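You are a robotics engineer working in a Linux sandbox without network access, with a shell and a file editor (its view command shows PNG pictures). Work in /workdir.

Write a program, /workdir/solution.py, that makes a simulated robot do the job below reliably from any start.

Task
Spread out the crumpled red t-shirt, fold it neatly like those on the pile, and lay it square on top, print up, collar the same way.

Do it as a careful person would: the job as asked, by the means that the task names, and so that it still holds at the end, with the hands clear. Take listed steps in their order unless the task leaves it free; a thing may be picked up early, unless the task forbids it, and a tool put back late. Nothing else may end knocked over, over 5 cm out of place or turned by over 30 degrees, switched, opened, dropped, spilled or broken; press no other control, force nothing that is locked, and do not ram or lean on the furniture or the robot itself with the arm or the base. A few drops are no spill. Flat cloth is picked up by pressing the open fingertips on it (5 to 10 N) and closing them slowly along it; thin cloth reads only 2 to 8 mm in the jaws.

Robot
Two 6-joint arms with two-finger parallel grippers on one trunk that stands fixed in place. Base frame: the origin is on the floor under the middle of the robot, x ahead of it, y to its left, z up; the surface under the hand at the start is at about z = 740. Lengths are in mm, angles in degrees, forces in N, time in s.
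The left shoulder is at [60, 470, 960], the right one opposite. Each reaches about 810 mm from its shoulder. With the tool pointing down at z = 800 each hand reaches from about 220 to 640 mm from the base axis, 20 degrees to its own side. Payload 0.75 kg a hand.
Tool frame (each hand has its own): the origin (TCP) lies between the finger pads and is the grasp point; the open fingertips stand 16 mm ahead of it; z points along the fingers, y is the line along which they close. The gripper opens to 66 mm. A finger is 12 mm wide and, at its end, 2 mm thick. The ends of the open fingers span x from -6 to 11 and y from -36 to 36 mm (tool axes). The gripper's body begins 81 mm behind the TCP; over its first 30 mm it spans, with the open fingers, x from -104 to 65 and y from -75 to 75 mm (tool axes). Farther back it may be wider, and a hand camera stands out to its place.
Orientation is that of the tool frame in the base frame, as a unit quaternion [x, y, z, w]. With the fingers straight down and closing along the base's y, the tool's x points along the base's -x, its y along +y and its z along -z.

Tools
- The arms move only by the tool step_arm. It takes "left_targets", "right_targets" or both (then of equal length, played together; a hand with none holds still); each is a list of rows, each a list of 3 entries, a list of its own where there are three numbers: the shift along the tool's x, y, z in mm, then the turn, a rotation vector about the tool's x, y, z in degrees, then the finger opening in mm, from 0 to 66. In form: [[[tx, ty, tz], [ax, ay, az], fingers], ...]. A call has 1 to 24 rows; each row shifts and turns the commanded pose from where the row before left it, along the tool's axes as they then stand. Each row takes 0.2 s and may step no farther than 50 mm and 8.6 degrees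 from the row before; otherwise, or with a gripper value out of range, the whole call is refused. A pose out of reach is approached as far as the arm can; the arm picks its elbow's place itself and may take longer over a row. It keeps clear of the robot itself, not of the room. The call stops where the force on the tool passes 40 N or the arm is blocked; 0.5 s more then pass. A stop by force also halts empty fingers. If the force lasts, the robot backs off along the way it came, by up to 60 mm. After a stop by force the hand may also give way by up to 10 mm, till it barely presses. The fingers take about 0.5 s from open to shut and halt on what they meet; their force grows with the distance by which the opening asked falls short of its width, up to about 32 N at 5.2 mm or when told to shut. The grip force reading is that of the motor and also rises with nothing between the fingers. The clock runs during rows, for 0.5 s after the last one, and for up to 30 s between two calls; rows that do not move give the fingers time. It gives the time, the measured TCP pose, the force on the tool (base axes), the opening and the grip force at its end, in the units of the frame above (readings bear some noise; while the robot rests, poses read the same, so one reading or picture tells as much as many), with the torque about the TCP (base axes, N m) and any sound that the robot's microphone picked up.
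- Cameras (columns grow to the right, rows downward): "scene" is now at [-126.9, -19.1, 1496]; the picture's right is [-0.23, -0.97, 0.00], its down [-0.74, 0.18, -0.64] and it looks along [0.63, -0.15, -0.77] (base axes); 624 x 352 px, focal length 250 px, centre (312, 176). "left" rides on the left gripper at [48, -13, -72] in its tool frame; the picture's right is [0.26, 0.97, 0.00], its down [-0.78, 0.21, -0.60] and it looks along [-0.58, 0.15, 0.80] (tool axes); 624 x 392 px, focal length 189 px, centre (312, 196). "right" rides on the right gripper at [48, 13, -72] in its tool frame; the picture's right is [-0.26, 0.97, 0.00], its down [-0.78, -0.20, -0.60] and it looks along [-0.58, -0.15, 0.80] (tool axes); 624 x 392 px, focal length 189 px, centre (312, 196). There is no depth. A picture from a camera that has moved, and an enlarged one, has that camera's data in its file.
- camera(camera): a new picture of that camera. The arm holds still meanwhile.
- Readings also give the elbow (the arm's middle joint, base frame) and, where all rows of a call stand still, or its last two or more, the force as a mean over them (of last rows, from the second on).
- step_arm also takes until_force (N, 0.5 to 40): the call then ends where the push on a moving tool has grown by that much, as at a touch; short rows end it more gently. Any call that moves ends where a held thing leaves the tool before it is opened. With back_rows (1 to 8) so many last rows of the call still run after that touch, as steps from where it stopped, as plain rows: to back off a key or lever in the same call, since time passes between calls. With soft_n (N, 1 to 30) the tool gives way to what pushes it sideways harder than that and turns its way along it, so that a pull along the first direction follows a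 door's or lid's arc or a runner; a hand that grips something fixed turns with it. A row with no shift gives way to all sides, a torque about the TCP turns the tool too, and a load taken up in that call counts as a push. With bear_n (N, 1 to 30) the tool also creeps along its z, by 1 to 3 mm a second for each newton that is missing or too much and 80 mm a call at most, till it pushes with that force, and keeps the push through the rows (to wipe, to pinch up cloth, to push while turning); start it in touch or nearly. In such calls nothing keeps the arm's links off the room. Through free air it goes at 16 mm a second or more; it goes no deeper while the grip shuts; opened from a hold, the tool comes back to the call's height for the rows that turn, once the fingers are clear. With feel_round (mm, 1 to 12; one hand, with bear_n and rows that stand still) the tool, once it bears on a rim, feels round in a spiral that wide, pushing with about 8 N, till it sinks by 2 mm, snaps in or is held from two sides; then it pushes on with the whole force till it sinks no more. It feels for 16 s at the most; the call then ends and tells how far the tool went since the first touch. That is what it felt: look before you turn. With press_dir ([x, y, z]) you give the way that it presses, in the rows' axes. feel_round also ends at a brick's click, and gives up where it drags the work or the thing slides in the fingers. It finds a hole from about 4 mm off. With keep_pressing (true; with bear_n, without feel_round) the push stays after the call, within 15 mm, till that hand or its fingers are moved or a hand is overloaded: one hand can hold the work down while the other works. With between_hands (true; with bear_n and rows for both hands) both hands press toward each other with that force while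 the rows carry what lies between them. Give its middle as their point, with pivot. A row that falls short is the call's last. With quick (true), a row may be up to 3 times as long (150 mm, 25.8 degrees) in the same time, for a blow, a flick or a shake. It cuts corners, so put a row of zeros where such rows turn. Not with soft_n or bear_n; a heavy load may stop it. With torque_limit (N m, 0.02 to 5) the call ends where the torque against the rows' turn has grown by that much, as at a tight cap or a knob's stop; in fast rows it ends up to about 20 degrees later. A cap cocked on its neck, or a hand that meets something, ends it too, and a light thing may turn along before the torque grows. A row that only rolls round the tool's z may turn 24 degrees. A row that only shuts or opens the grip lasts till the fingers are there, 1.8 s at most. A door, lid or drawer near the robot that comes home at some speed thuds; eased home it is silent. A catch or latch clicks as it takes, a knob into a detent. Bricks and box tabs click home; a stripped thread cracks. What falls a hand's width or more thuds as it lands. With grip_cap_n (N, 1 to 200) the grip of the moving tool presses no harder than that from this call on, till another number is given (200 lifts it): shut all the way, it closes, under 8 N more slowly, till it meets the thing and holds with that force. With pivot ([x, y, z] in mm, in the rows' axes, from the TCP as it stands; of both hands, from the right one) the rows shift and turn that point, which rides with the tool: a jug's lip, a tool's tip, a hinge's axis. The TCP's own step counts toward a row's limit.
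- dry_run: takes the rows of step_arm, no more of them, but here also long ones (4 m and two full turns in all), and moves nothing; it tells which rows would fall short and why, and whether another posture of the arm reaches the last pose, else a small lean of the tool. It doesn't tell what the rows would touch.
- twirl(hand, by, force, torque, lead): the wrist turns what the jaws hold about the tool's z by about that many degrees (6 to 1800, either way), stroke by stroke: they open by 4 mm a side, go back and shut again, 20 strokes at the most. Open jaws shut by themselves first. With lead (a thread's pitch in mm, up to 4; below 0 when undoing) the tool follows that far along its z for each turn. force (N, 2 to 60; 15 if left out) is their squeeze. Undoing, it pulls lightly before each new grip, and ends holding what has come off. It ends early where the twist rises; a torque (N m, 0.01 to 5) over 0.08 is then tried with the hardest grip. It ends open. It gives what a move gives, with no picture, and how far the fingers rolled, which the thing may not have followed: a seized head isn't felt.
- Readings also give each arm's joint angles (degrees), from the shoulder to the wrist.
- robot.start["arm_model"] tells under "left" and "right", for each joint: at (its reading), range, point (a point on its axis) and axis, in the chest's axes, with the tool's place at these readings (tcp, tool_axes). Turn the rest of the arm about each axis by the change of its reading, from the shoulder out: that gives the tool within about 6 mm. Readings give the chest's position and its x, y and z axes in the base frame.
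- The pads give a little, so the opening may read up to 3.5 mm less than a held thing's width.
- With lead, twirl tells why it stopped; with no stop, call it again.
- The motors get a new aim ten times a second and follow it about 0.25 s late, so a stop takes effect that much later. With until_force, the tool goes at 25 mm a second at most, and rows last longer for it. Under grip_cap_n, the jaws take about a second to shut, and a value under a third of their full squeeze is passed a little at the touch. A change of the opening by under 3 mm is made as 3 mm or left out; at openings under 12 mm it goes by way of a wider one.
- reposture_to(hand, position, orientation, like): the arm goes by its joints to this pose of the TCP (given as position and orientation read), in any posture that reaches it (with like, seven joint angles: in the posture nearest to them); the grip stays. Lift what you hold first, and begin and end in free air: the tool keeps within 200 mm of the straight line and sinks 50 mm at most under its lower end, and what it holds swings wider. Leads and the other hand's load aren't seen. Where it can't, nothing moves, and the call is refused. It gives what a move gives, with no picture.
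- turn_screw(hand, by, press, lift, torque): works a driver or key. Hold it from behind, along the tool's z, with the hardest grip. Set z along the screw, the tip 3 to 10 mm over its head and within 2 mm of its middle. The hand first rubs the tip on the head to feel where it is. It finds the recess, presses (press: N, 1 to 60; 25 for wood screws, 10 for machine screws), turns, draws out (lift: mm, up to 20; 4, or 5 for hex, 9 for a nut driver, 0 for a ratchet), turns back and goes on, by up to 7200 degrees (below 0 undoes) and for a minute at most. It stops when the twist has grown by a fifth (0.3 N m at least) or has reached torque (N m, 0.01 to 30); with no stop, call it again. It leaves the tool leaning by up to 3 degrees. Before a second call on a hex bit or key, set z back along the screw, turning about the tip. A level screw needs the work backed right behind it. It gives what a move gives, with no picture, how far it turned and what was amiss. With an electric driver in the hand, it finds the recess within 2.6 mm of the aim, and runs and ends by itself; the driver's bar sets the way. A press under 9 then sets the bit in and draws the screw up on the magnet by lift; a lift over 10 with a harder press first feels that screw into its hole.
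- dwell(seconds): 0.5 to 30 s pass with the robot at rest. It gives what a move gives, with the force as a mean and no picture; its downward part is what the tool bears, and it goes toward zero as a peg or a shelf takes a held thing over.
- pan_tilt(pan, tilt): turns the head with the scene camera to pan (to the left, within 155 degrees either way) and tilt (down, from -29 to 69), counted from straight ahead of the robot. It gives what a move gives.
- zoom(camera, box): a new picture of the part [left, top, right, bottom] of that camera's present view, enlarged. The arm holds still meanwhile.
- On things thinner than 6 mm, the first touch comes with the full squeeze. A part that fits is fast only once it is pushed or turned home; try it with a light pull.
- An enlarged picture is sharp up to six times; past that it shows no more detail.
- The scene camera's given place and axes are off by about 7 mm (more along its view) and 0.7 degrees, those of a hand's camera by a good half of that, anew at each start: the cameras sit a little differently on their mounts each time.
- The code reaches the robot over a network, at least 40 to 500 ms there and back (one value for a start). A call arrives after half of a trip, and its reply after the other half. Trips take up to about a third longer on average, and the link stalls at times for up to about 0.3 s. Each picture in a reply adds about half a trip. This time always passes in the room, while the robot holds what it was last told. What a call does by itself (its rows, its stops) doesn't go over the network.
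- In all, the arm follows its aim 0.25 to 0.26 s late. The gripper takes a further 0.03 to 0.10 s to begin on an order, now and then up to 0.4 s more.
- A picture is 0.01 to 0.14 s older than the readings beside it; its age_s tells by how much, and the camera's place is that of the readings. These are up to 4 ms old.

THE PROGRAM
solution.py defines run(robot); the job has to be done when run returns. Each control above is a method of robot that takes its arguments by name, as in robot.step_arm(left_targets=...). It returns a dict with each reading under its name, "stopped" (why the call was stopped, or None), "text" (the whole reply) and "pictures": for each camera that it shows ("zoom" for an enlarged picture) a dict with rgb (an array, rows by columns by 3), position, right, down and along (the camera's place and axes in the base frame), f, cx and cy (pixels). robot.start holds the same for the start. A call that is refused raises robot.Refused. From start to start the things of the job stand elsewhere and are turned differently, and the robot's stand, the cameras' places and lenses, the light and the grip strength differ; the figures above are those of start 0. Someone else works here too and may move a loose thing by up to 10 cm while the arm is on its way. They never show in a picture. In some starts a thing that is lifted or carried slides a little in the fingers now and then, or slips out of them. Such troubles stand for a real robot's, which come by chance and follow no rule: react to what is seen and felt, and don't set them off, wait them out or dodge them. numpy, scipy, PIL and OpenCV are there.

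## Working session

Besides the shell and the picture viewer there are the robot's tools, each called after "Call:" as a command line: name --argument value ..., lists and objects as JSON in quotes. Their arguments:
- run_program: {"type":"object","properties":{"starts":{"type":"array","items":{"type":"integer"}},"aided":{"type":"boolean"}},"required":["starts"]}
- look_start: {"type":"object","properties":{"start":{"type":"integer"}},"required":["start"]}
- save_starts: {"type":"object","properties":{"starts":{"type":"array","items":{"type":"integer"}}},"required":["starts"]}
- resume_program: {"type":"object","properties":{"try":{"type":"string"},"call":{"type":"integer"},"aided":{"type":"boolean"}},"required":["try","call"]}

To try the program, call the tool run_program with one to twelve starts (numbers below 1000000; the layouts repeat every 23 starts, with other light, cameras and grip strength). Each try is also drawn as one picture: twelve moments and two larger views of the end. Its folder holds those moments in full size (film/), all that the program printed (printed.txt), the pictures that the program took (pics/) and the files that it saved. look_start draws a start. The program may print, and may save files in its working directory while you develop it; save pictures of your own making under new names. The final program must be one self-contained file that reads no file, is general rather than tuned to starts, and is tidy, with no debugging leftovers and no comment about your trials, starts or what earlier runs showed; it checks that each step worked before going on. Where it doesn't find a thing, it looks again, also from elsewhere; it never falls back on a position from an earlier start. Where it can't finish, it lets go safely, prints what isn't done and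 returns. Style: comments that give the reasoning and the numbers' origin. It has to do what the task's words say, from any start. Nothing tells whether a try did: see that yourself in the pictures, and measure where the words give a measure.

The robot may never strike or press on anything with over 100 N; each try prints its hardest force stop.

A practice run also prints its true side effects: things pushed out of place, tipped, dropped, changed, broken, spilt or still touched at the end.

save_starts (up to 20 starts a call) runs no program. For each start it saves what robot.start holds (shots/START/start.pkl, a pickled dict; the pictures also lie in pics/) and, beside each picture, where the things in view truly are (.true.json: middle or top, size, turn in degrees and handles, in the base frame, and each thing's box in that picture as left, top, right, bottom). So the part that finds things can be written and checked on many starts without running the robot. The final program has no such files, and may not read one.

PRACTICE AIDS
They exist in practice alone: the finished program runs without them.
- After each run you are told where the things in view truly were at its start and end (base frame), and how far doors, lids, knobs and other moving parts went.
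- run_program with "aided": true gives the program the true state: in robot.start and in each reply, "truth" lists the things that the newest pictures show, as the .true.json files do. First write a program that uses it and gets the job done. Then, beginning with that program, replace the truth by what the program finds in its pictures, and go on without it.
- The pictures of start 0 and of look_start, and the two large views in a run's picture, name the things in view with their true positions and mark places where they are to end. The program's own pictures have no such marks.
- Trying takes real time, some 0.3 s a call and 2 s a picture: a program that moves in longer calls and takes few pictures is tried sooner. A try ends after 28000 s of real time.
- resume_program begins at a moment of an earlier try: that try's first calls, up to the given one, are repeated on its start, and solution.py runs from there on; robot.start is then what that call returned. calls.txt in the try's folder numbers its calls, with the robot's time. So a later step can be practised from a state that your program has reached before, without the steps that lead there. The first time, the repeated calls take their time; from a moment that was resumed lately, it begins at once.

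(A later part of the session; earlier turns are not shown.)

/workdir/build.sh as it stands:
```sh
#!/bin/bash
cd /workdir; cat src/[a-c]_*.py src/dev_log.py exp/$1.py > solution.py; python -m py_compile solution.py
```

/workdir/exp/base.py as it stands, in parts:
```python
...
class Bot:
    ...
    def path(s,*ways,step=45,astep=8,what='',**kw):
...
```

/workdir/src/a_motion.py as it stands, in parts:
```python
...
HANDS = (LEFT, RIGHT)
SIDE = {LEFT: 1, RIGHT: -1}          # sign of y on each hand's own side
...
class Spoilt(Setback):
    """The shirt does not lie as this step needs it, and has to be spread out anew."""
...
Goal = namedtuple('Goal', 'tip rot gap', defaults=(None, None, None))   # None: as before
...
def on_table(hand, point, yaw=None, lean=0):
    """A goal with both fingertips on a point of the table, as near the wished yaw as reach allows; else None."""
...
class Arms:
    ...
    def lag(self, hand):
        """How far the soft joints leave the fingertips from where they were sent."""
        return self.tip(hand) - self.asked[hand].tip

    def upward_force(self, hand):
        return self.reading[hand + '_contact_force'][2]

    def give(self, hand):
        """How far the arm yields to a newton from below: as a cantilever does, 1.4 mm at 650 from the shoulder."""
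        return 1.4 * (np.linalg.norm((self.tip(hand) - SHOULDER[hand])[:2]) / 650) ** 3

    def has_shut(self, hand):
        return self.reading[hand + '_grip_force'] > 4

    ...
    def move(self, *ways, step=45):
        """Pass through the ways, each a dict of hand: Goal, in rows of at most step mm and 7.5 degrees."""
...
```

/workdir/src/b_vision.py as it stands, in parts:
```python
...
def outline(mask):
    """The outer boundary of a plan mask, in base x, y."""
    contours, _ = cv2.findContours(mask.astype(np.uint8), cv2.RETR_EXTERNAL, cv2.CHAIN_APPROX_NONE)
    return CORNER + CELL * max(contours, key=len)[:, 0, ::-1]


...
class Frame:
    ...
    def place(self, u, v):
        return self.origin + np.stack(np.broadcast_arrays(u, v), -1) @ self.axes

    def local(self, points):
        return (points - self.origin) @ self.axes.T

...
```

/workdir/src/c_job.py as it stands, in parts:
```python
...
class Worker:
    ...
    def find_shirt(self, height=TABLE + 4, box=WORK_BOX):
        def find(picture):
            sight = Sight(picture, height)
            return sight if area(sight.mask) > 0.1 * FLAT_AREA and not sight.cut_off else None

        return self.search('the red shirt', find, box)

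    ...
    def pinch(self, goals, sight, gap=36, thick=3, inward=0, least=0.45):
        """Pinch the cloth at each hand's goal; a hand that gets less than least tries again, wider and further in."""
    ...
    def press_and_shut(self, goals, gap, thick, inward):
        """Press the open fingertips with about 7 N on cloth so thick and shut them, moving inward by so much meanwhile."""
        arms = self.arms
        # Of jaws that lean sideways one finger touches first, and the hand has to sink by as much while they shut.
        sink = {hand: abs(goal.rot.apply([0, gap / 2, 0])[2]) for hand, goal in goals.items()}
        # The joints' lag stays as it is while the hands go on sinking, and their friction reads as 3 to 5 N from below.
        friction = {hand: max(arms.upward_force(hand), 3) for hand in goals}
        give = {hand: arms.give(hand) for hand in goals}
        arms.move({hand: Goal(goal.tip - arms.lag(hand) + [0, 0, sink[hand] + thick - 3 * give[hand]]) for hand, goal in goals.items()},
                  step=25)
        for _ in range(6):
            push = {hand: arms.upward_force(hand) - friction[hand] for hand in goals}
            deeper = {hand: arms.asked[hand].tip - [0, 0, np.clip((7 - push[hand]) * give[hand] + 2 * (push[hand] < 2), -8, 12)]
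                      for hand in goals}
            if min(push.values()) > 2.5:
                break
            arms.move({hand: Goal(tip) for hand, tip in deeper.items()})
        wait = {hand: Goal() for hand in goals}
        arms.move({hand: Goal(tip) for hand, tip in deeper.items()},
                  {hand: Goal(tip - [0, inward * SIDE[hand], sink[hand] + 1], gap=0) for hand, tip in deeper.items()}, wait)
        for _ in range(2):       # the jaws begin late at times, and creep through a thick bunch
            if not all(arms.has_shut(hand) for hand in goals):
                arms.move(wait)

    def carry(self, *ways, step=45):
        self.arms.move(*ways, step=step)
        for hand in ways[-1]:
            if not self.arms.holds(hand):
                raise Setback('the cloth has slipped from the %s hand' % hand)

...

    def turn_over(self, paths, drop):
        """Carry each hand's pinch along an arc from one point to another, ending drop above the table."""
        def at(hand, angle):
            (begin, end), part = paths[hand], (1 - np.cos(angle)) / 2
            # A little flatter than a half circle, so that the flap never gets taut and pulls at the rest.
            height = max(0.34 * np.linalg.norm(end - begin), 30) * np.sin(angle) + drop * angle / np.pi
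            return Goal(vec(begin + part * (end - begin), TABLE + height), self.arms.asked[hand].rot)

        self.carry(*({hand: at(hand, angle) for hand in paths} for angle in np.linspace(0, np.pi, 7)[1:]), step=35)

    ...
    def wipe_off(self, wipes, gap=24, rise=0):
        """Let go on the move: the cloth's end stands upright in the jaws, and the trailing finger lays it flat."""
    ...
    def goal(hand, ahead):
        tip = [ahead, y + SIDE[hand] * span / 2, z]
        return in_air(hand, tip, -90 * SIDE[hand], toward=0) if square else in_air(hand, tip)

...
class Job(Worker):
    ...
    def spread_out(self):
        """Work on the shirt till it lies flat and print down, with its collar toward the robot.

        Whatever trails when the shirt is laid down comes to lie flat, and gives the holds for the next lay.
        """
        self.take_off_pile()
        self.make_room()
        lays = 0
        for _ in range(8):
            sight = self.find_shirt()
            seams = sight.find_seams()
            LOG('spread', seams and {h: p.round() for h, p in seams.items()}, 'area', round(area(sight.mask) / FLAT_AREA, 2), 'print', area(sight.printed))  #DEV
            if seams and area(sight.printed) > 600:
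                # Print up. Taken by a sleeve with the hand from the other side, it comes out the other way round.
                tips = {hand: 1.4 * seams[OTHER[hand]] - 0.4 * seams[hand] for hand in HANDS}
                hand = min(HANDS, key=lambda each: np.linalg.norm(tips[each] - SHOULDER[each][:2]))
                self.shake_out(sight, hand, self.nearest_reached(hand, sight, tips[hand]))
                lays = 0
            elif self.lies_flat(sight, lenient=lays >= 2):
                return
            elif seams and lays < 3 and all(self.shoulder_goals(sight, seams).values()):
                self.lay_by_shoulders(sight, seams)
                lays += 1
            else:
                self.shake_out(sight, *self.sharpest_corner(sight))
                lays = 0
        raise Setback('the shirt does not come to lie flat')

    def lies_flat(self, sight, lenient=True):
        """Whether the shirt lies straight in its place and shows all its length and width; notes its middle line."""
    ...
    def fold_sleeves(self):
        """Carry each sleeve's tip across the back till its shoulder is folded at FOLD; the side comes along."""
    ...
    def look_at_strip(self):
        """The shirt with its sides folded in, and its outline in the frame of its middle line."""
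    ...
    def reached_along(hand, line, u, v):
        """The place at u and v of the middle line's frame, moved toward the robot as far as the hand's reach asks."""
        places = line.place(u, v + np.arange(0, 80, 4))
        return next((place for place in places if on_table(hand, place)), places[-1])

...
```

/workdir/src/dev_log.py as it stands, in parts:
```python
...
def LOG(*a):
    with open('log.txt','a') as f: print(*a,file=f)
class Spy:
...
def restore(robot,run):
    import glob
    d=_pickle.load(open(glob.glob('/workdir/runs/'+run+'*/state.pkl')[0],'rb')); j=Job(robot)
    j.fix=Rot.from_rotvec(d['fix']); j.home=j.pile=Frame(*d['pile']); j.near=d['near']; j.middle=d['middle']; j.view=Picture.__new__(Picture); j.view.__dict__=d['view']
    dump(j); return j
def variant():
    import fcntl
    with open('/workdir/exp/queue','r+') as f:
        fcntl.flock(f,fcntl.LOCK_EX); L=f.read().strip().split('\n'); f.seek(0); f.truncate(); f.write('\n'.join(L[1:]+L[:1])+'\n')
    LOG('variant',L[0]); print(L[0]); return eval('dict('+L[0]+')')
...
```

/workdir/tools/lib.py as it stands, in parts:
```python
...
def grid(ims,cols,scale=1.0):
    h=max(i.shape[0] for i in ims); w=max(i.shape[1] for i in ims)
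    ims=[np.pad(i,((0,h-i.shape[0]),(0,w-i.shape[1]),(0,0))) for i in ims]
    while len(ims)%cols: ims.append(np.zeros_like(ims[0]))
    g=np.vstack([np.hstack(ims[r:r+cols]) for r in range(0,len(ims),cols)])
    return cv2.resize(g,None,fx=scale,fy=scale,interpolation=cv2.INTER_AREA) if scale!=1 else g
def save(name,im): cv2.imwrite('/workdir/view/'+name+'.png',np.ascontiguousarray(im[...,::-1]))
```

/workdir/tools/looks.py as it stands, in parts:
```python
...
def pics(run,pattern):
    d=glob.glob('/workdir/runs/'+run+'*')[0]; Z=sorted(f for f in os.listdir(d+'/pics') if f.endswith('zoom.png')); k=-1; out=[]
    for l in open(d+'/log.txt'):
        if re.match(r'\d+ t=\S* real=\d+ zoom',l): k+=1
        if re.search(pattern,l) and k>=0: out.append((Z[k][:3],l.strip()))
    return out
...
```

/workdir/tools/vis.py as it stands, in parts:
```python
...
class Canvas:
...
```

View /workdir/view/a.png

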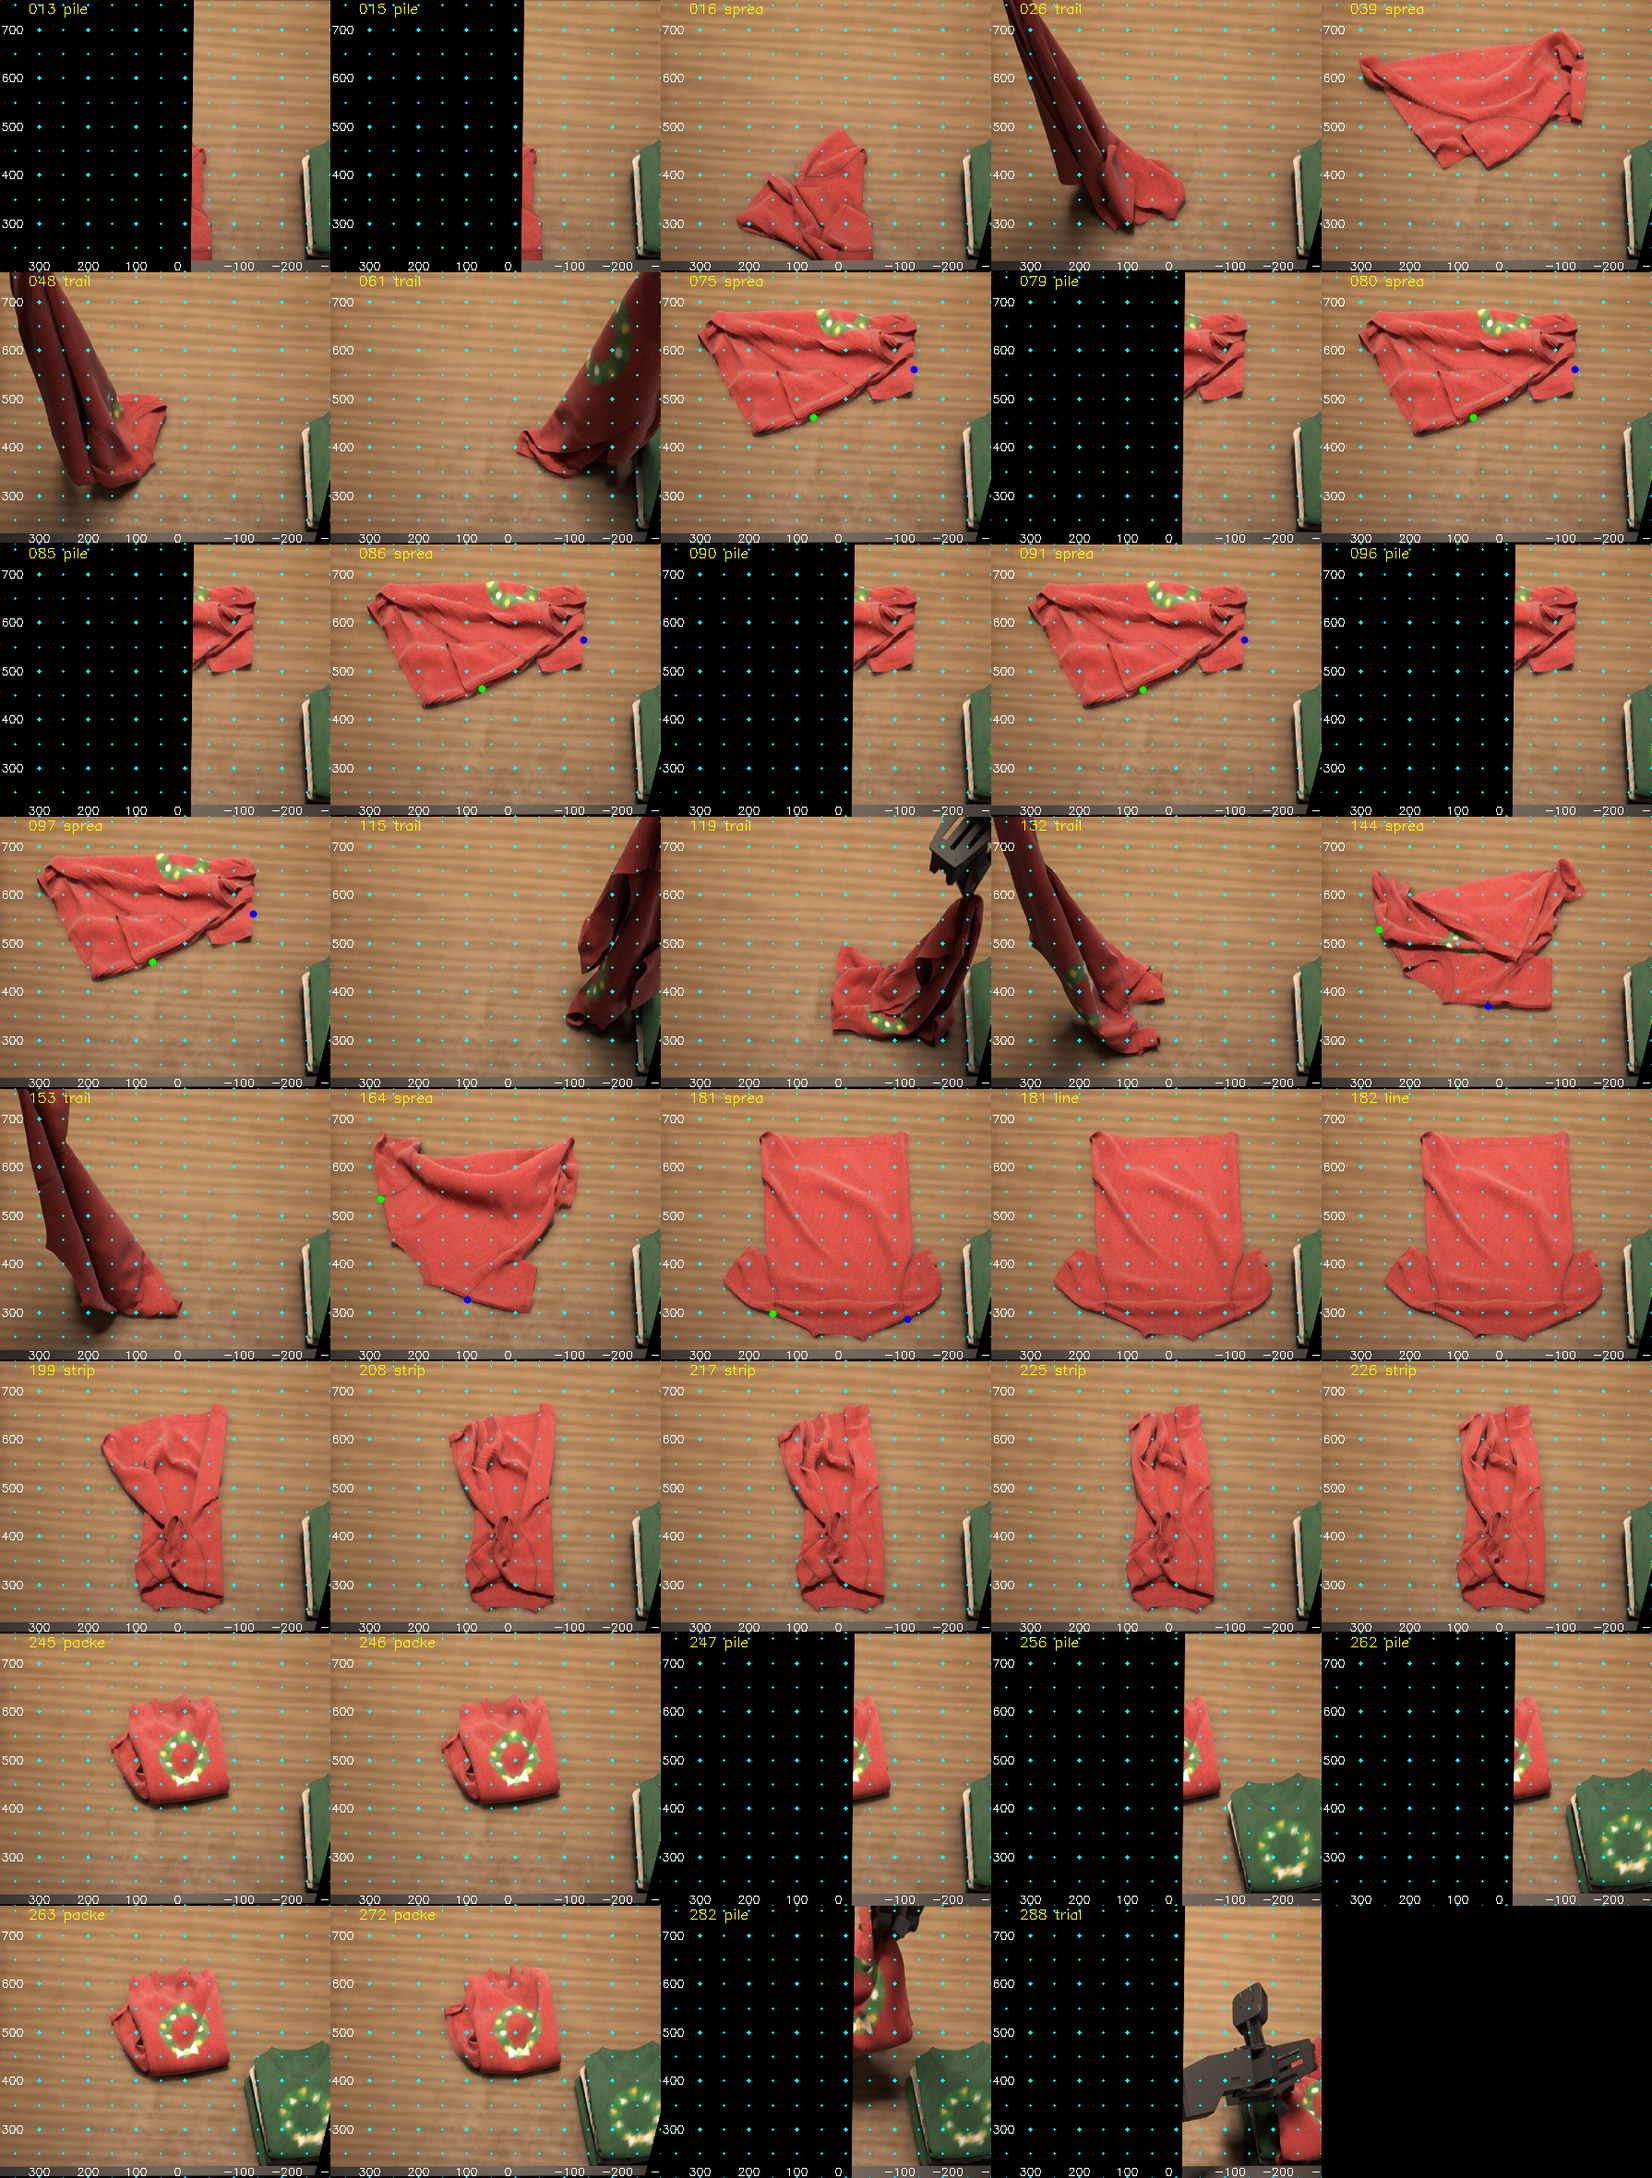

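```bash
cd /workdir; ls runs | head -80 | tr '\n' ' '; ls exp; cat tools/multi.py; cat tools/looks.py; cat tools/half.py; for r in runs/019* runs/024*; do echo $r; ls $r/pics | grep -c zoom.png; done
```

```text
002_start1 004_start0 005_start0 006_start0 006_start1 006_start2 007_start0 008_start0 009_start0 010_start0 010_start1 010_start2 010_start3 010_start4 010_start7 011_start7 012_start0 012_start21 012_start4 012_start9 013_start0 013_start21 013_start4 013_start9 014_start0 014_start4 015_start0 016_start0 017_start0 018_start0 019_start0 020_start0 021_start0 022_start0 023_start0 024_start0 025_start0 026_start0 027_start0 028_start0 029_start0 030_start0 031_start0 032_start6 032_start7 033_start7 034_start7 035_start7 036_start7 037_start10 037_start20 038_start14 038_start4 039_start0 040_start4 041_start22 041_start8 042_start12 042_start3 043_start16 043_start7 044_start0 044_start20 045_start13 045_start14 046_start30 046_start39 047_start31 047_start39 048_start43 048_start44 049_start39 049_start43 049_start45 049_start46 049_start48 049_start57 050_start39 050_start43 050_start45 a_motion_044.py
a_motion_045.py
b_vision_038.py
b_vision_041.py
base.py
c1.py
c_job_024.py
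c_job_025.py
c_job_026.py
c_job_027.py
c_job_028.py
c_job_029.py
c_job_030.py
c_job_031.py
c_job_035.py
c_job_036.py
c_job_037.py
c_job_038.py
c_job_041.py
c_job_044.py
c_job_045.py
c_job_047.py
e1.py
e2.py
e3.py
e33.py
e35.py
e36.py
e39.py
e4.py
e5.py
e6.py
full.py
full2.py
j1.py
j2.py
j3.py
j4.py
j5.py
p1.py
push.py
queue
import sys; sys.path.insert(0,'/workdir/tools')
from lib import *
# usage: multi.py cols scale RUN:from[:to] ...
ims=[]
for a in sys.argv[3:]:
    r,lo,hi=(a.split(':')+['999'])[:3]
    for f in sorted(glob.glob(f'/workdir/runs/{r}*/pics/*.png')):
        n=int(os.path.basename(f).split('_')[0])
        if int(lo)<=n<=int(hi) and n>0:
            im=cv2.imread(f)[...,::-1].copy(); cv2.putText(im,f'{r}:{n}',(4,20),0,0.7,(255,255,0),2); ims.append(im)
save('a',grid(ims,int(sys.argv[1]),float(sys.argv[2]))); print(len(ims))
# usage: looks.py RUN cols pattern  -> pictures taken just before log lines that match
import sys; sys.path.insert(0,'/workdir/tools'); from vis import *
import re
S.LOG=lambda *a:0
def pics(run,pattern):
    d=glob.glob('/workdir/runs/'+run+'*')[0]; Z=sorted(f for f in os.listdir(d+'/pics') if f.endswith('zoom.png')); k=-1; out=[]
    for l in open(d+'/log.txt'):
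        if re.match(r'\d+ t=\S* real=\d+ zoom',l): k+=1
        if re.search(pattern,l) and k>=0: out.append((Z[k][:3],l.strip()))
    return out
if __name__=='__main__':
    run=sys.argv[1]; ims=[]; L=pics(run,sys.argv[3]); L=eval('L['+(sys.argv[4] if len(sys.argv)>4 else ':')+']')
    for n,l in L:
        p=pic(run+':'+n); g=S.Sight(p); c=Canvas(p,label=n+' '+l[:5],k=1.9,x1=760,y0=-300,y1=380)
        if l.startswith('spread'):
            m=g.find_seams()
            for h,col in zip(S.HANDS,((0,255,0),(0,0,255))):
                if m: c.dot(m[h],col,4)
        ims.append(c.im)
    save('a',grid(ims,int(sys.argv[2])))
import sys; sys.path.insert(0,'/workdir/tools'); from looks import *
ims=[]
for run in sys.argv[1:]:
    for n,z in ((pics(run,'^strip')[-1][0],748),(pics(run,'^length')[-1][0],746),(pics(run,'^packet')[0][0],753)):
        ims.append(Canvas(pic(run+':'+n),z=z,x0=220,x1=720,y0=-130,y1=200,k=1.35,label=run+' '+n).im)
save('a',grid(ims,6))
runs/019_start0
6
runs/024_start0
7
```

```bash
cd /workdir; python tools/multi.py 4 0.62 024_start0:1 019_start0:1; grep -n "def fold" -A32 exp/c_job_024.py | head -90; cat exp/j4.py | head -40
```

```text
13
233:    def fold_hem_flaps(self, sight, frame):
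234-        outward = {hand: np.sign(frame.axes[0, 1]) * SIDE[hand] * frame.axes[0] for hand in HANDS}
235-        middle = frame.place(0, 45)
236-        points = {hand: sight.edge(middle, outward[hand]) - 16 * outward[hand] for hand in HANDS}
237-        self.pinch({hand: (points[hand], frame.heading) for hand in HANDS}, 36, sight=sight)
238-        for hand in HANDS:
239-            self.turn_over({hand: (points[hand], middle + 15 * outward[hand] + 10 * frame.axes[1])}, 95, 14)
240-            SNAP(self,(220,-270,740),(740,380,760))
241-            self.wipe_off([hand], -outward[hand], 25)
242-            self.step_aside(hand)
243-
244:    def fold_sleeves(self, sight, frame):
245-        signs = {hand: np.sign(frame.axes[0, 1]) * SIDE[hand] for hand in HANDS}
246-        edge = frame.local(outline(sight.mask))
247-        tips = {hand: edge[np.argmax(edge @ [signs[hand], 0.15])] - [20 * signs[hand], 3] for hand in HANDS}
248-        self.pinch({hand: (frame.place(*tips[hand]), frame.heading) for hand in HANDS}, 40, sight=sight)
249-        for hand, drop in zip(HANDS, (6, 12)):
250-            outward = signs[hand] * frame.axes[0]
251-            self.turn_over({hand: (frame.place(*tips[hand]), frame.place(signs[hand] * (2 * FOLD + 20 - 228), 320))}, 80, drop + 22)
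252-            sight = self.look(TABLE + 8)
253-            fold = np.median([(sight.edge(frame.place(0, each), outward) - frame.origin) @ outward for each in range(320, 375, 10)])
254-            more = np.clip(2 * (fold - FOLD), 0, 50)
255-            LOG('fold at', fold, 'more', more); strip(sight,frame)
256-            self.carry({hand: Goal(self.arms.asked[hand].tip - vec(more * outward, 0))},
257-                       {hand: Goal(self.arms.asked[hand].tip - vec(more * outward, 22))}, step=25)
258-            self.wipe_off([hand], -outward, 45)
259-            self.step_aside(hand)
260-            strip(self.look(TABLE + 10), frame)
261-
262:    def fold_in_half(self, sight, frame):
263-        paths = {}
264-        edge = frame.local(outline(sight.mask))
265-        crease = np.percentile(edge[:, 1], 97) - PACKET[1]
266-        for hand in HANDS:
267-            sign = np.sign(frame.axes[0, 1]) * SIDE[hand]
268-            u, v = edge[np.argmax(edge @ [sign, -1])] + [-17 * sign, 17]
269-            while not on_table(hand, vec(frame.place(u, v), TABLE)) and v < 80:
270-                v += 2
271-            paths[hand] = (frame.place(u, v), frame.place(sign * min(abs(u), FOLD - 10), 2 * crease - v + 5))
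272-        self.pinch({hand: (paths[hand][0],) for hand in HANDS}, 44, sight=sight)
273-        self.turn_over(paths, 110, 20, {hand: frame.heading + 180 - 115 * SIDE[hand] for hand in HANDS})
274-        self.wipe_off(HANDS, frame.axes[1], 32)
275-        self.step_aside()
276-
277-    def slide_pile(self, goal):
278-        """Push the pile sideways to a frame with both open fingers, low on its bottom shirt."""
279-        arms, pile = self.arms, self.pile
280-        sign = np.sign(pile.local(goal.origin)[0])
281-
282-        def at(frame, clear, z):
283-            return Goal(vec(frame.place(-sign * (95 + clear), 0), z), attitude(frame.heading + 90 * sign, 35), 66)
284-
285-        arms.move({RIGHT: at(pile, 28, 900)}, {RIGHT: at(pile, 28, TABLE + 32)})
286-        z = TABLE + 9 - arms.lag(RIGHT)[2]
287-        arms.move({RIGHT: at(pile, 28, z)}, {RIGHT: at(pile, 0, z + 6)}, {RIGHT: at(goal, 0, z + 8)},
288-                  {RIGHT: at(goal, 0, z + 8)}, {RIGHT: at(goal, 25, z + 16)}, step=16)
289-        arms.move({RIGHT: at(goal, 35, 900)}, {RIGHT: arms.aside(RIGHT)})
290-
291-    def lay_on_pile(self, sight, frame):
292-        edge = frame.local(outline(sight.mask))
293-        crease = np.percentile(edge[:, 1], 10)
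294-        across, points = {}, {}
def run(robot):
    robot=Spy(robot); j=restore(robot,'014_start0'); a=j.arms
    try:
        s=j.look(); f=j.middle_line(s,s.find_yoke()); LOG('frame',f.origin,f.heading)
        j.fold_sleeves(s,f)
        for k in range(3):
            s=j.look(TABLE+8); f=j.strip_line(s,f); strip(s,f)
            if k==2 or not j.tuck_hem(s,f): break
        f=j.fold_in_half(s,f)
        home=j.pile
        j.slide_pile(Frame([375,-215],3)); j.look_at_pile(); LOG('pile',j.pile.origin,j.pile.heading)
        s=j.look(TABLE+12); strip(s,f,range(0,240,35))
        j.draw_onto_pile(s,f)
        j.look_at_pile()
        j.slide_pile(home)
        j.look_at_pile()
    except Setback as e: print(e)
```

View /workdir/view/a.png

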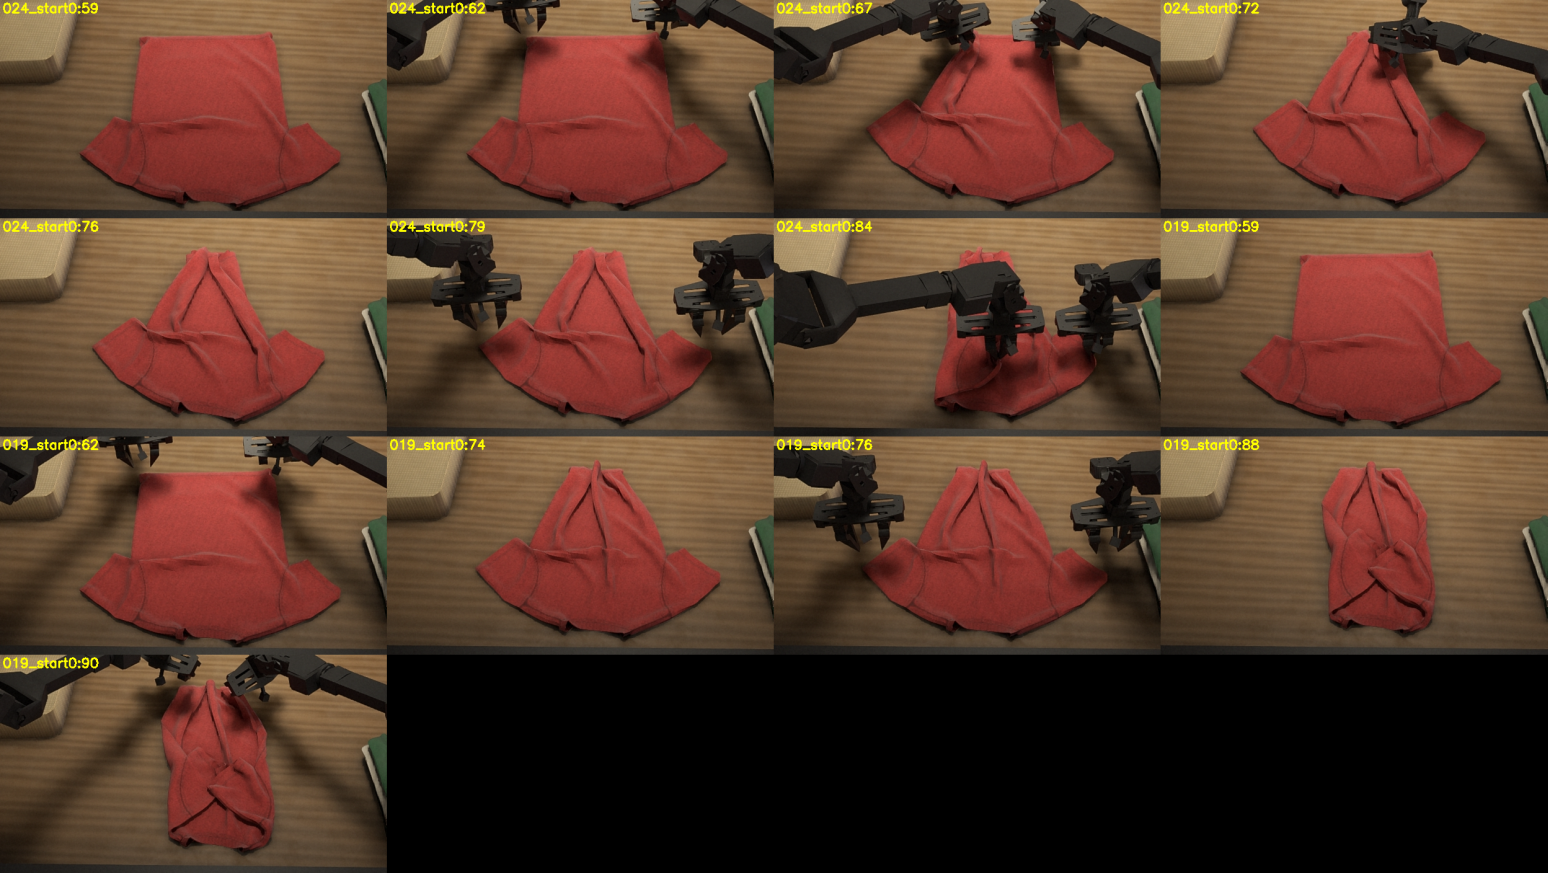

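```bash
cd /workdir; cat > tools/chain.py <<'E'
import sys; sys.path.insert(0,'/workdir/tools'); from looks import *
ims=[]
for run in sys.argv[1:]:
    try: L=((pics(run,'^line')[-1][0],744,-250,330),(pics(run,'^strip')[0][0],748,-130,220),(pics(run,'^strip')[-1][0],748,-130,220),(pics(run,'^packet')[0][0],753,-130,220))
    except IndexError: print('skip',run); continue
    ims.append(np.hstack([Canvas(pic(run+':'+n),z=z,x0=230,x1=720,y0=y0,y1=y1,k=1.9,label=(run[:3]+'_'+run[9:] if y0<-200 else n)).im for n,z,y0,y1 in L]))
save('a',grid(ims,2))
E
python tools/chain.py 042_start12 042_start3 043_start16 043_start7 044_start0 044_start20 045_start13 045_start14 046_start30 046_start39 047_start31 047_start39 048_start43 052_start37 052_start62
```

```text
skip 042_start3
skip 046_start39
```

View /workdir/view/a.png

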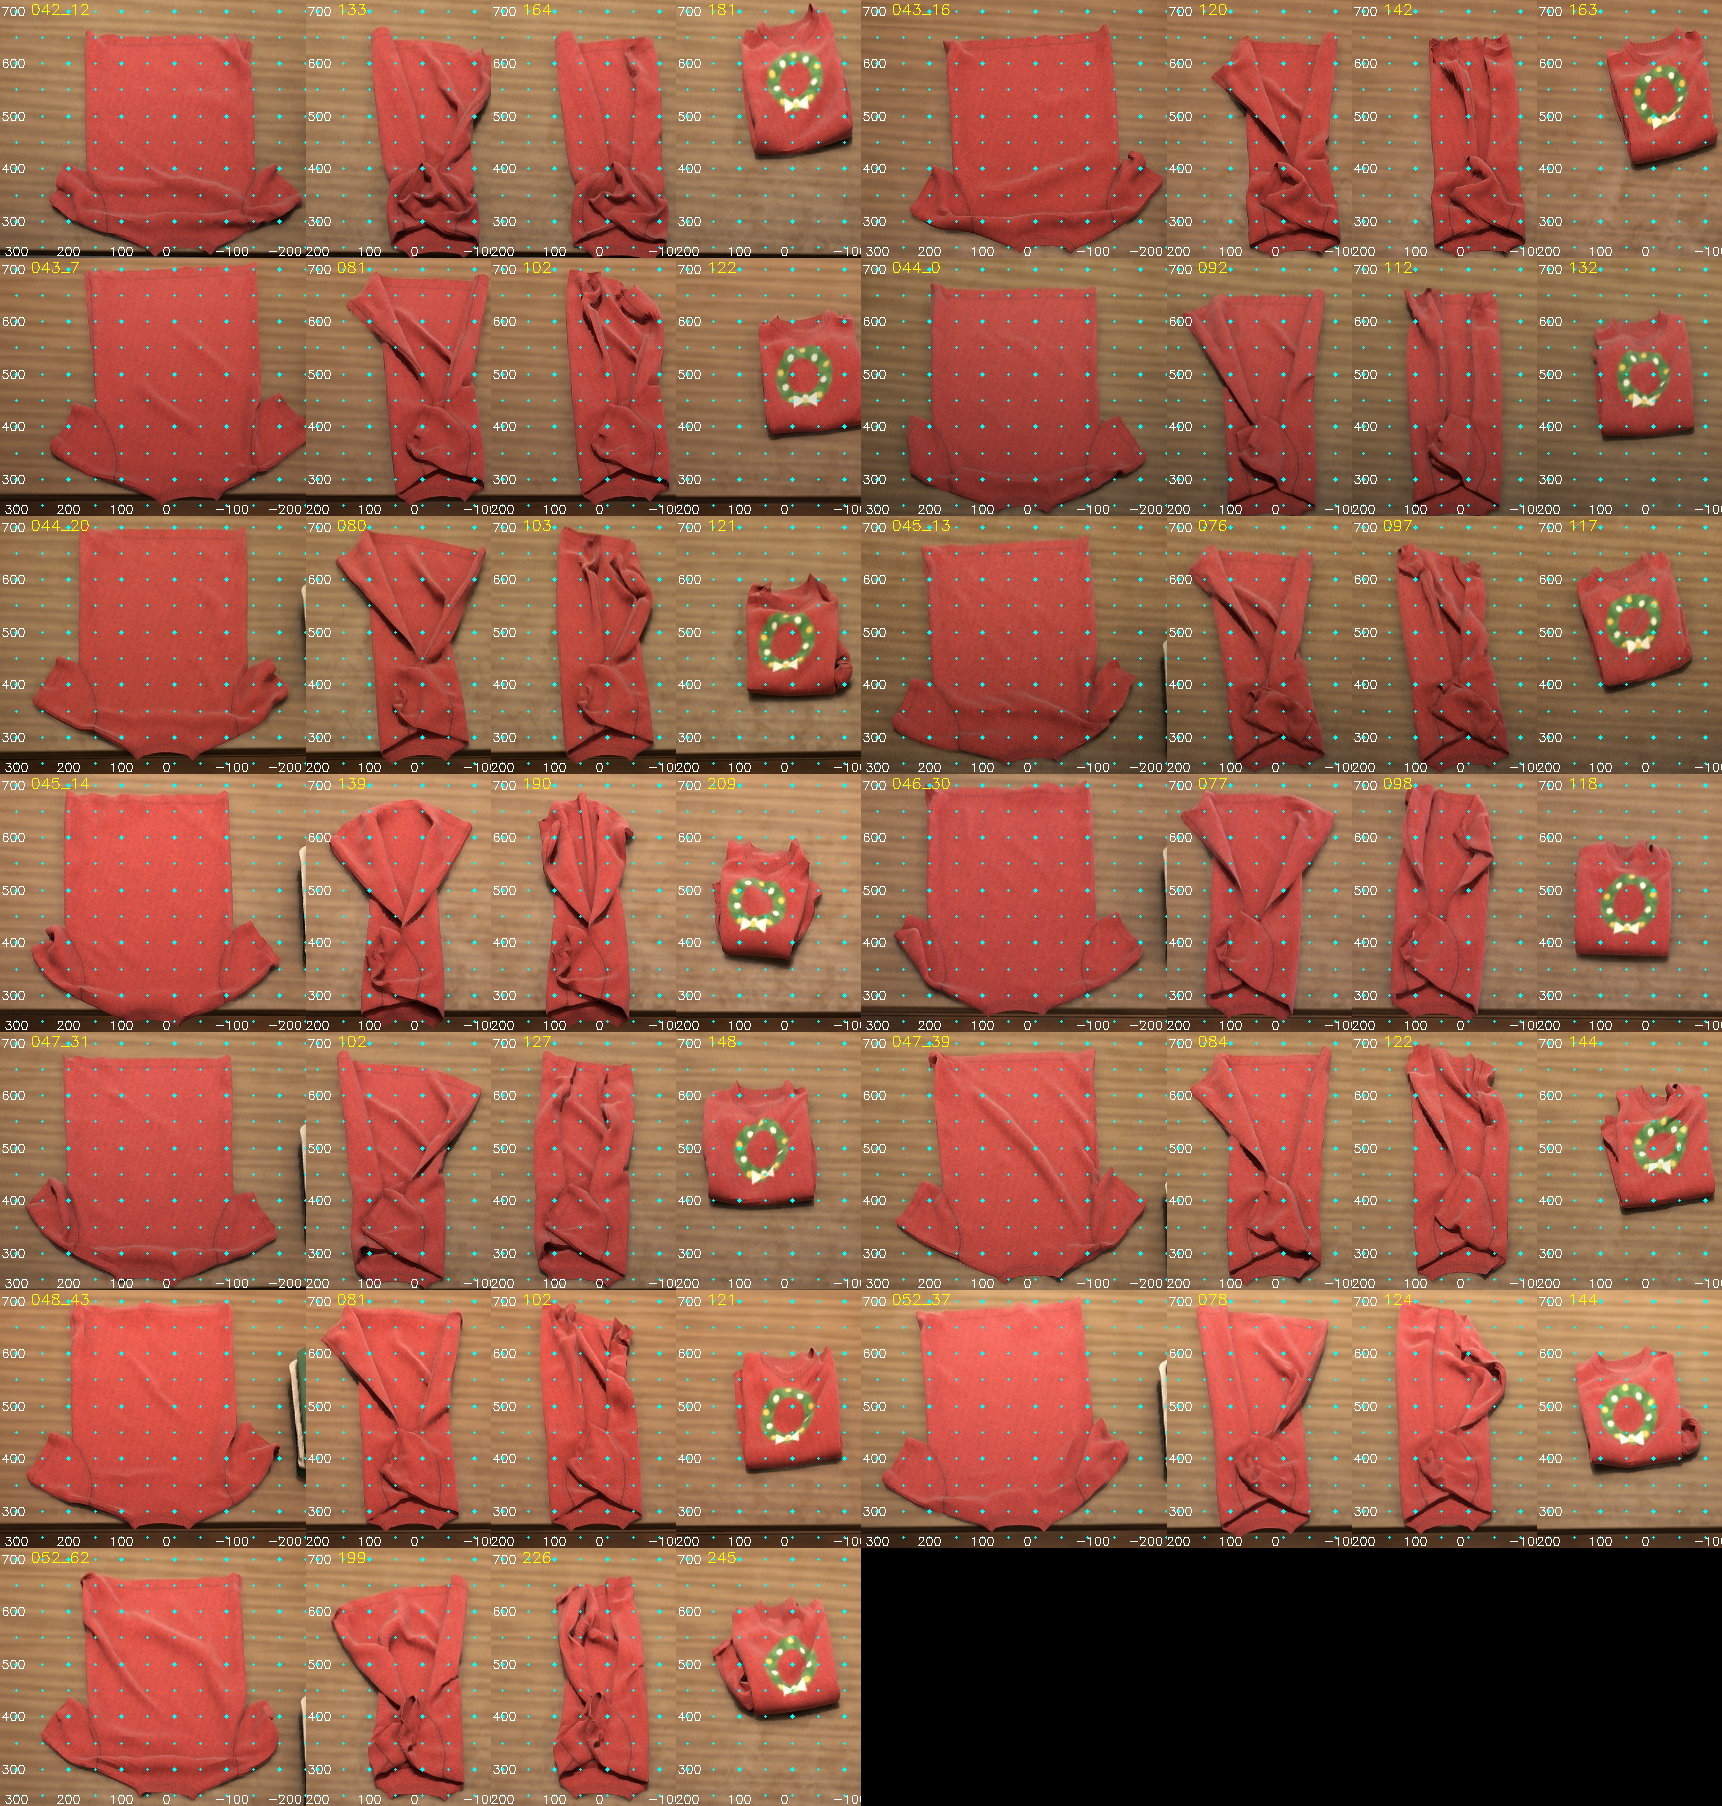

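```bash
cd /workdir; cp src/c_job.py exp/c_job_052.py; grep -n -B3 -A3 "^line" runs/052_start37/log.txt | grep -v "truth\|green" | cut -c1-170; sed -n 44,56p runs/052_start37/calls.txt | cut -c1-150; grep -n -B3 "^line" runs/052_start62/log.txt | grep -v "truth\|green" | cut -c1-120; grep -n -B4 "^line" runs/047_start39/log.txt | grep -v "truth\|green" | cut -c1-120;  grep -n -B4 "^line" runs/047_start31/log.txt | grep -v "truth\|green" | cut -c1-120
```

```text
108-46 t= real=1 zoom zoom<search
110-spread {'left': array([296., 177.]), 'right': array([321., -98.])} area 0.97 print 0.0
111:line [687.  66.] -175.5 shown [431. 312. 316. 223.] amiss [12.7  4.5  1.3 -4.5]
112-47 t= real=1 zoom zoom<search
114:line [686.  66.] -175.5 shown [430. 312. 316. 223.] amiss [12.6  4.5  1.3 -4.5]
115-48 t=73.5 real=3 step_arm pinch<fold_sleeves | l [366, 267, 791] F[2, -2, 3] gap 39.9/0 w[0, 43, 37] | r [412, -154, 795] F[1, 0, 2] gap 39.6/0 w[1, 57, 36]
117-49 t= real=1 zoom zoom<glance
44 66.8 s step_arm
45 70.7 s step_arm
46 70.8 s zoom
47 70.9 s zoom
48 73.5 s step_arm
49 73.5 s zoom
50 74.7 s step_arm
51 75.5 s step_arm
52 77.2 s step_arm
53 80.2 s step_arm
54 80.2 s zoom
55 81.2 s step_arm
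56 82.8 s step_arm
363-152 t= real=1 zoom zoom<search
365-spread {'left': array([299., 151.]), 'right': array([ 286., -127.])} area 0.93 print 0.0
366:line [662.  25.] -178.4 shown [422. 304. 303. 215.] amiss [-18.6   1.6   5.2  -5.8]
367-153 t= real=1 zoom zoom<search
369:line [662.  24.] -178.5 shown [422. 303. 303. 215.] amiss [-18.9   1.5   4.8  -5.7]
118-50 t= real=1 zoom zoom<search
120-spread {'left': array([288., 149.]), 'right': array([ 305., -131.])} area 0.98 print 0.0
121:line [680.  46.] -174.8 shown [435. 306. 302. 232.] amiss [-10.    5.2  -2.2  -0.5]
122-51 t= real=1 zoom zoom<search
124:line [680.  46.] -174.8 shown [435. 306. 302. 232.] amiss [-9.9  5.2 -2.1 -0.6]
146-63 t= real=1 zoom zoom<search
148-spread {'left': array([297., 192.]), 'right': array([279., -86.])} area 1.0 print 0.0
149:line [671.  48.] 179.1 shown [434. 323. 317. 229.] amiss [13.4 -0.9  2.9 -4.8]
150-64 t= real=1 zoom zoom<search
152:line [671.  48.] 179.1 shown [434. 323. 317. 229.] amiss [13.4 -0.9  2.8 -4.8]
```

```bash
cd /workdir; python - <<'E'
p='src/c_job.py'; s=open(p).read()
s=s.replace('''    def turn_over(self, paths, drop):''','''    def turn_over(self, paths, drop, least=30):''')
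s=s.replace('''max(0.34 * np.linalg.norm(end - begin), 30)''','''max(0.34 * np.linalg.norm(end - begin), least)''')
s=s.replace('''        sight = self.find_shirt()
        if not self.lies_flat(sight):
            raise Spoilt('the shirt does not lie flat')
        line = self.line
        edge = line.local(outline(sight.mask))
''','''        sight, line = self.find_shirt(), self.line
        edge = line.local(outline(sight.mask))
''')
# tolerant pinch
old=s[s.index("        arms.move({hand: Goal(goal.tip - arms.lag(hand) + [0, 0, sink[hand]"):s.index("    def carry(self")]
new='''
        def press(*ways):
            with suppress(Setback):      # at full reach their friction may pass for 40 N; the fingers are on the cloth then
                arms.move(*ways, step=25)

        press({hand: Goal(goal.tip - arms.lag(hand) + [0, 0, sink[hand] + thick - 3 * give[hand]]) for hand, goal in goals.items()})
        for _ in range(6):
            push = {hand: arms.upward_force(hand) - friction[hand] for hand in goals}
            deeper = {hand: arms.asked[hand].tip - [0, 0, np.clip((7 - push[hand]) * give[hand] + 2 * (push[hand] < 2), -8, 12)]
                      for hand in goals}
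            if min(push.values()) > 2.5:
                break
            press({hand: Goal(tip) for hand, tip in deeper.items()})
        shut = {hand: Goal(gap=0) for hand in goals}
        press({hand: Goal(tip) for hand, tip in deeper.items()},
              {hand: Goal(tip - [0, inward * SIDE[hand], sink[hand] + 1], gap=0) for hand, tip in deeper.items()}, shut)
        for _ in range(2):       # the jaws begin late at times, and creep through a thick bunch
            if not all(arms.has_shut(hand) and arms.asked[hand].gap == 0 for hand in goals):
                press(shut)

'''
s=s.replace(old,new)
open(p,'w').write(s)
E
cat > exp/e53.py <<'E'
def corners(self, v=32, inset=14, gap=34, end=64, dv=0, height=42, wipe=28, drop=14):
    sight = self.find_shirt()
    self.lies_flat(sight)
    line, paths = self.line, {}
    for hand in HANDS:
        sign = -SIDE[hand]
        u = line.local(sight.edge(line.place(0, v + 10), sign * line.axes[0]))[0]
        paths[hand] = [self.reached_along(hand, line, each, v) for each in (u - sign * inset, sign * end)]
        paths[hand][1] = paths[hand][1] + dv * line.axes[1]
        LOG('corner', hand, u, line.local(np.array(paths[hand])).round().tolist())
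    self.pinch({hand: on_table(hand, paths[hand][0], line.heading + 180) for hand in HANDS}, sight, gap)
    for hand in HANDS:
        self.turn_over({hand: paths[hand]}, drop, height)
        self.wipe_off({hand: SIDE[hand] * wipe * line.axes[0]})
def run(robot):
    robot=Spy(robot); V=variant(); j=restore(robot,V.pop('run')); j.middle=38; j.restarts=2
    try:
        corners(j,**V); LOG('eared'); j.find_shirt(); LOG('line after')
        j.fold_sleeves(); j.look_at_strip()
    except Setback as e: print(e)
E
echo "run='052_start37'" > exp/queue; ./build.sh e53
```

```text
(no output)
```

Call:
resume_program --try "052_start37" --call 46 --aided true

```text
start 37: the program ran to its end; ended at 117 s after 31 calls; force stops 1, the hardest at 40 N; side effects: none; picture: runs/053_start37/film.png
truly, at the start (base frame, mm): small red t-shirt middle [451.0, 114.0, 753.0], its own corners (two of the hem, then the upper outer ends) [[477.0, 252.0, 757.0], [376.0, 98.0, 741.0], [623.0, 167.0, 744.0], [485.0, 79.0, 756.0]], the middle of its top edge [482.0, 90.0, 750.0], 34% lying open; folded green t-shirt middle [470.0, -331.0, 792.0], turned -90.0 degrees; folded cream t-shirt middle [478.0, -325.0, 771.0], turned -89.0 degrees; folded green t-shirt middle [470.0, -333.0, 750.0], turned -91.0 degrees
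truly, at the end (base frame, mm): small red t-shirt middle [471.0, 46.0, 748.0], its own corners (two of the hem, then the upper outer ends) [[667.0, 87.0, 756.0], [623.0, 21.0, 759.0], [373.0, 75.0, 770.0], [384.0, -16.0, 758.0]], the middle of its top edge [285.0, 34.0, 742.0], 50% lying open; folded green t-shirt middle [470.0, -331.0, 792.0], turned -90.0 degrees; folded cream t-shirt middle [478.0, -325.0, 771.0], turned -89.0 degrees; folded green t-shirt middle [470.0, -333.0, 750.0], turned -91.0 degrees
run='052_start37'
```

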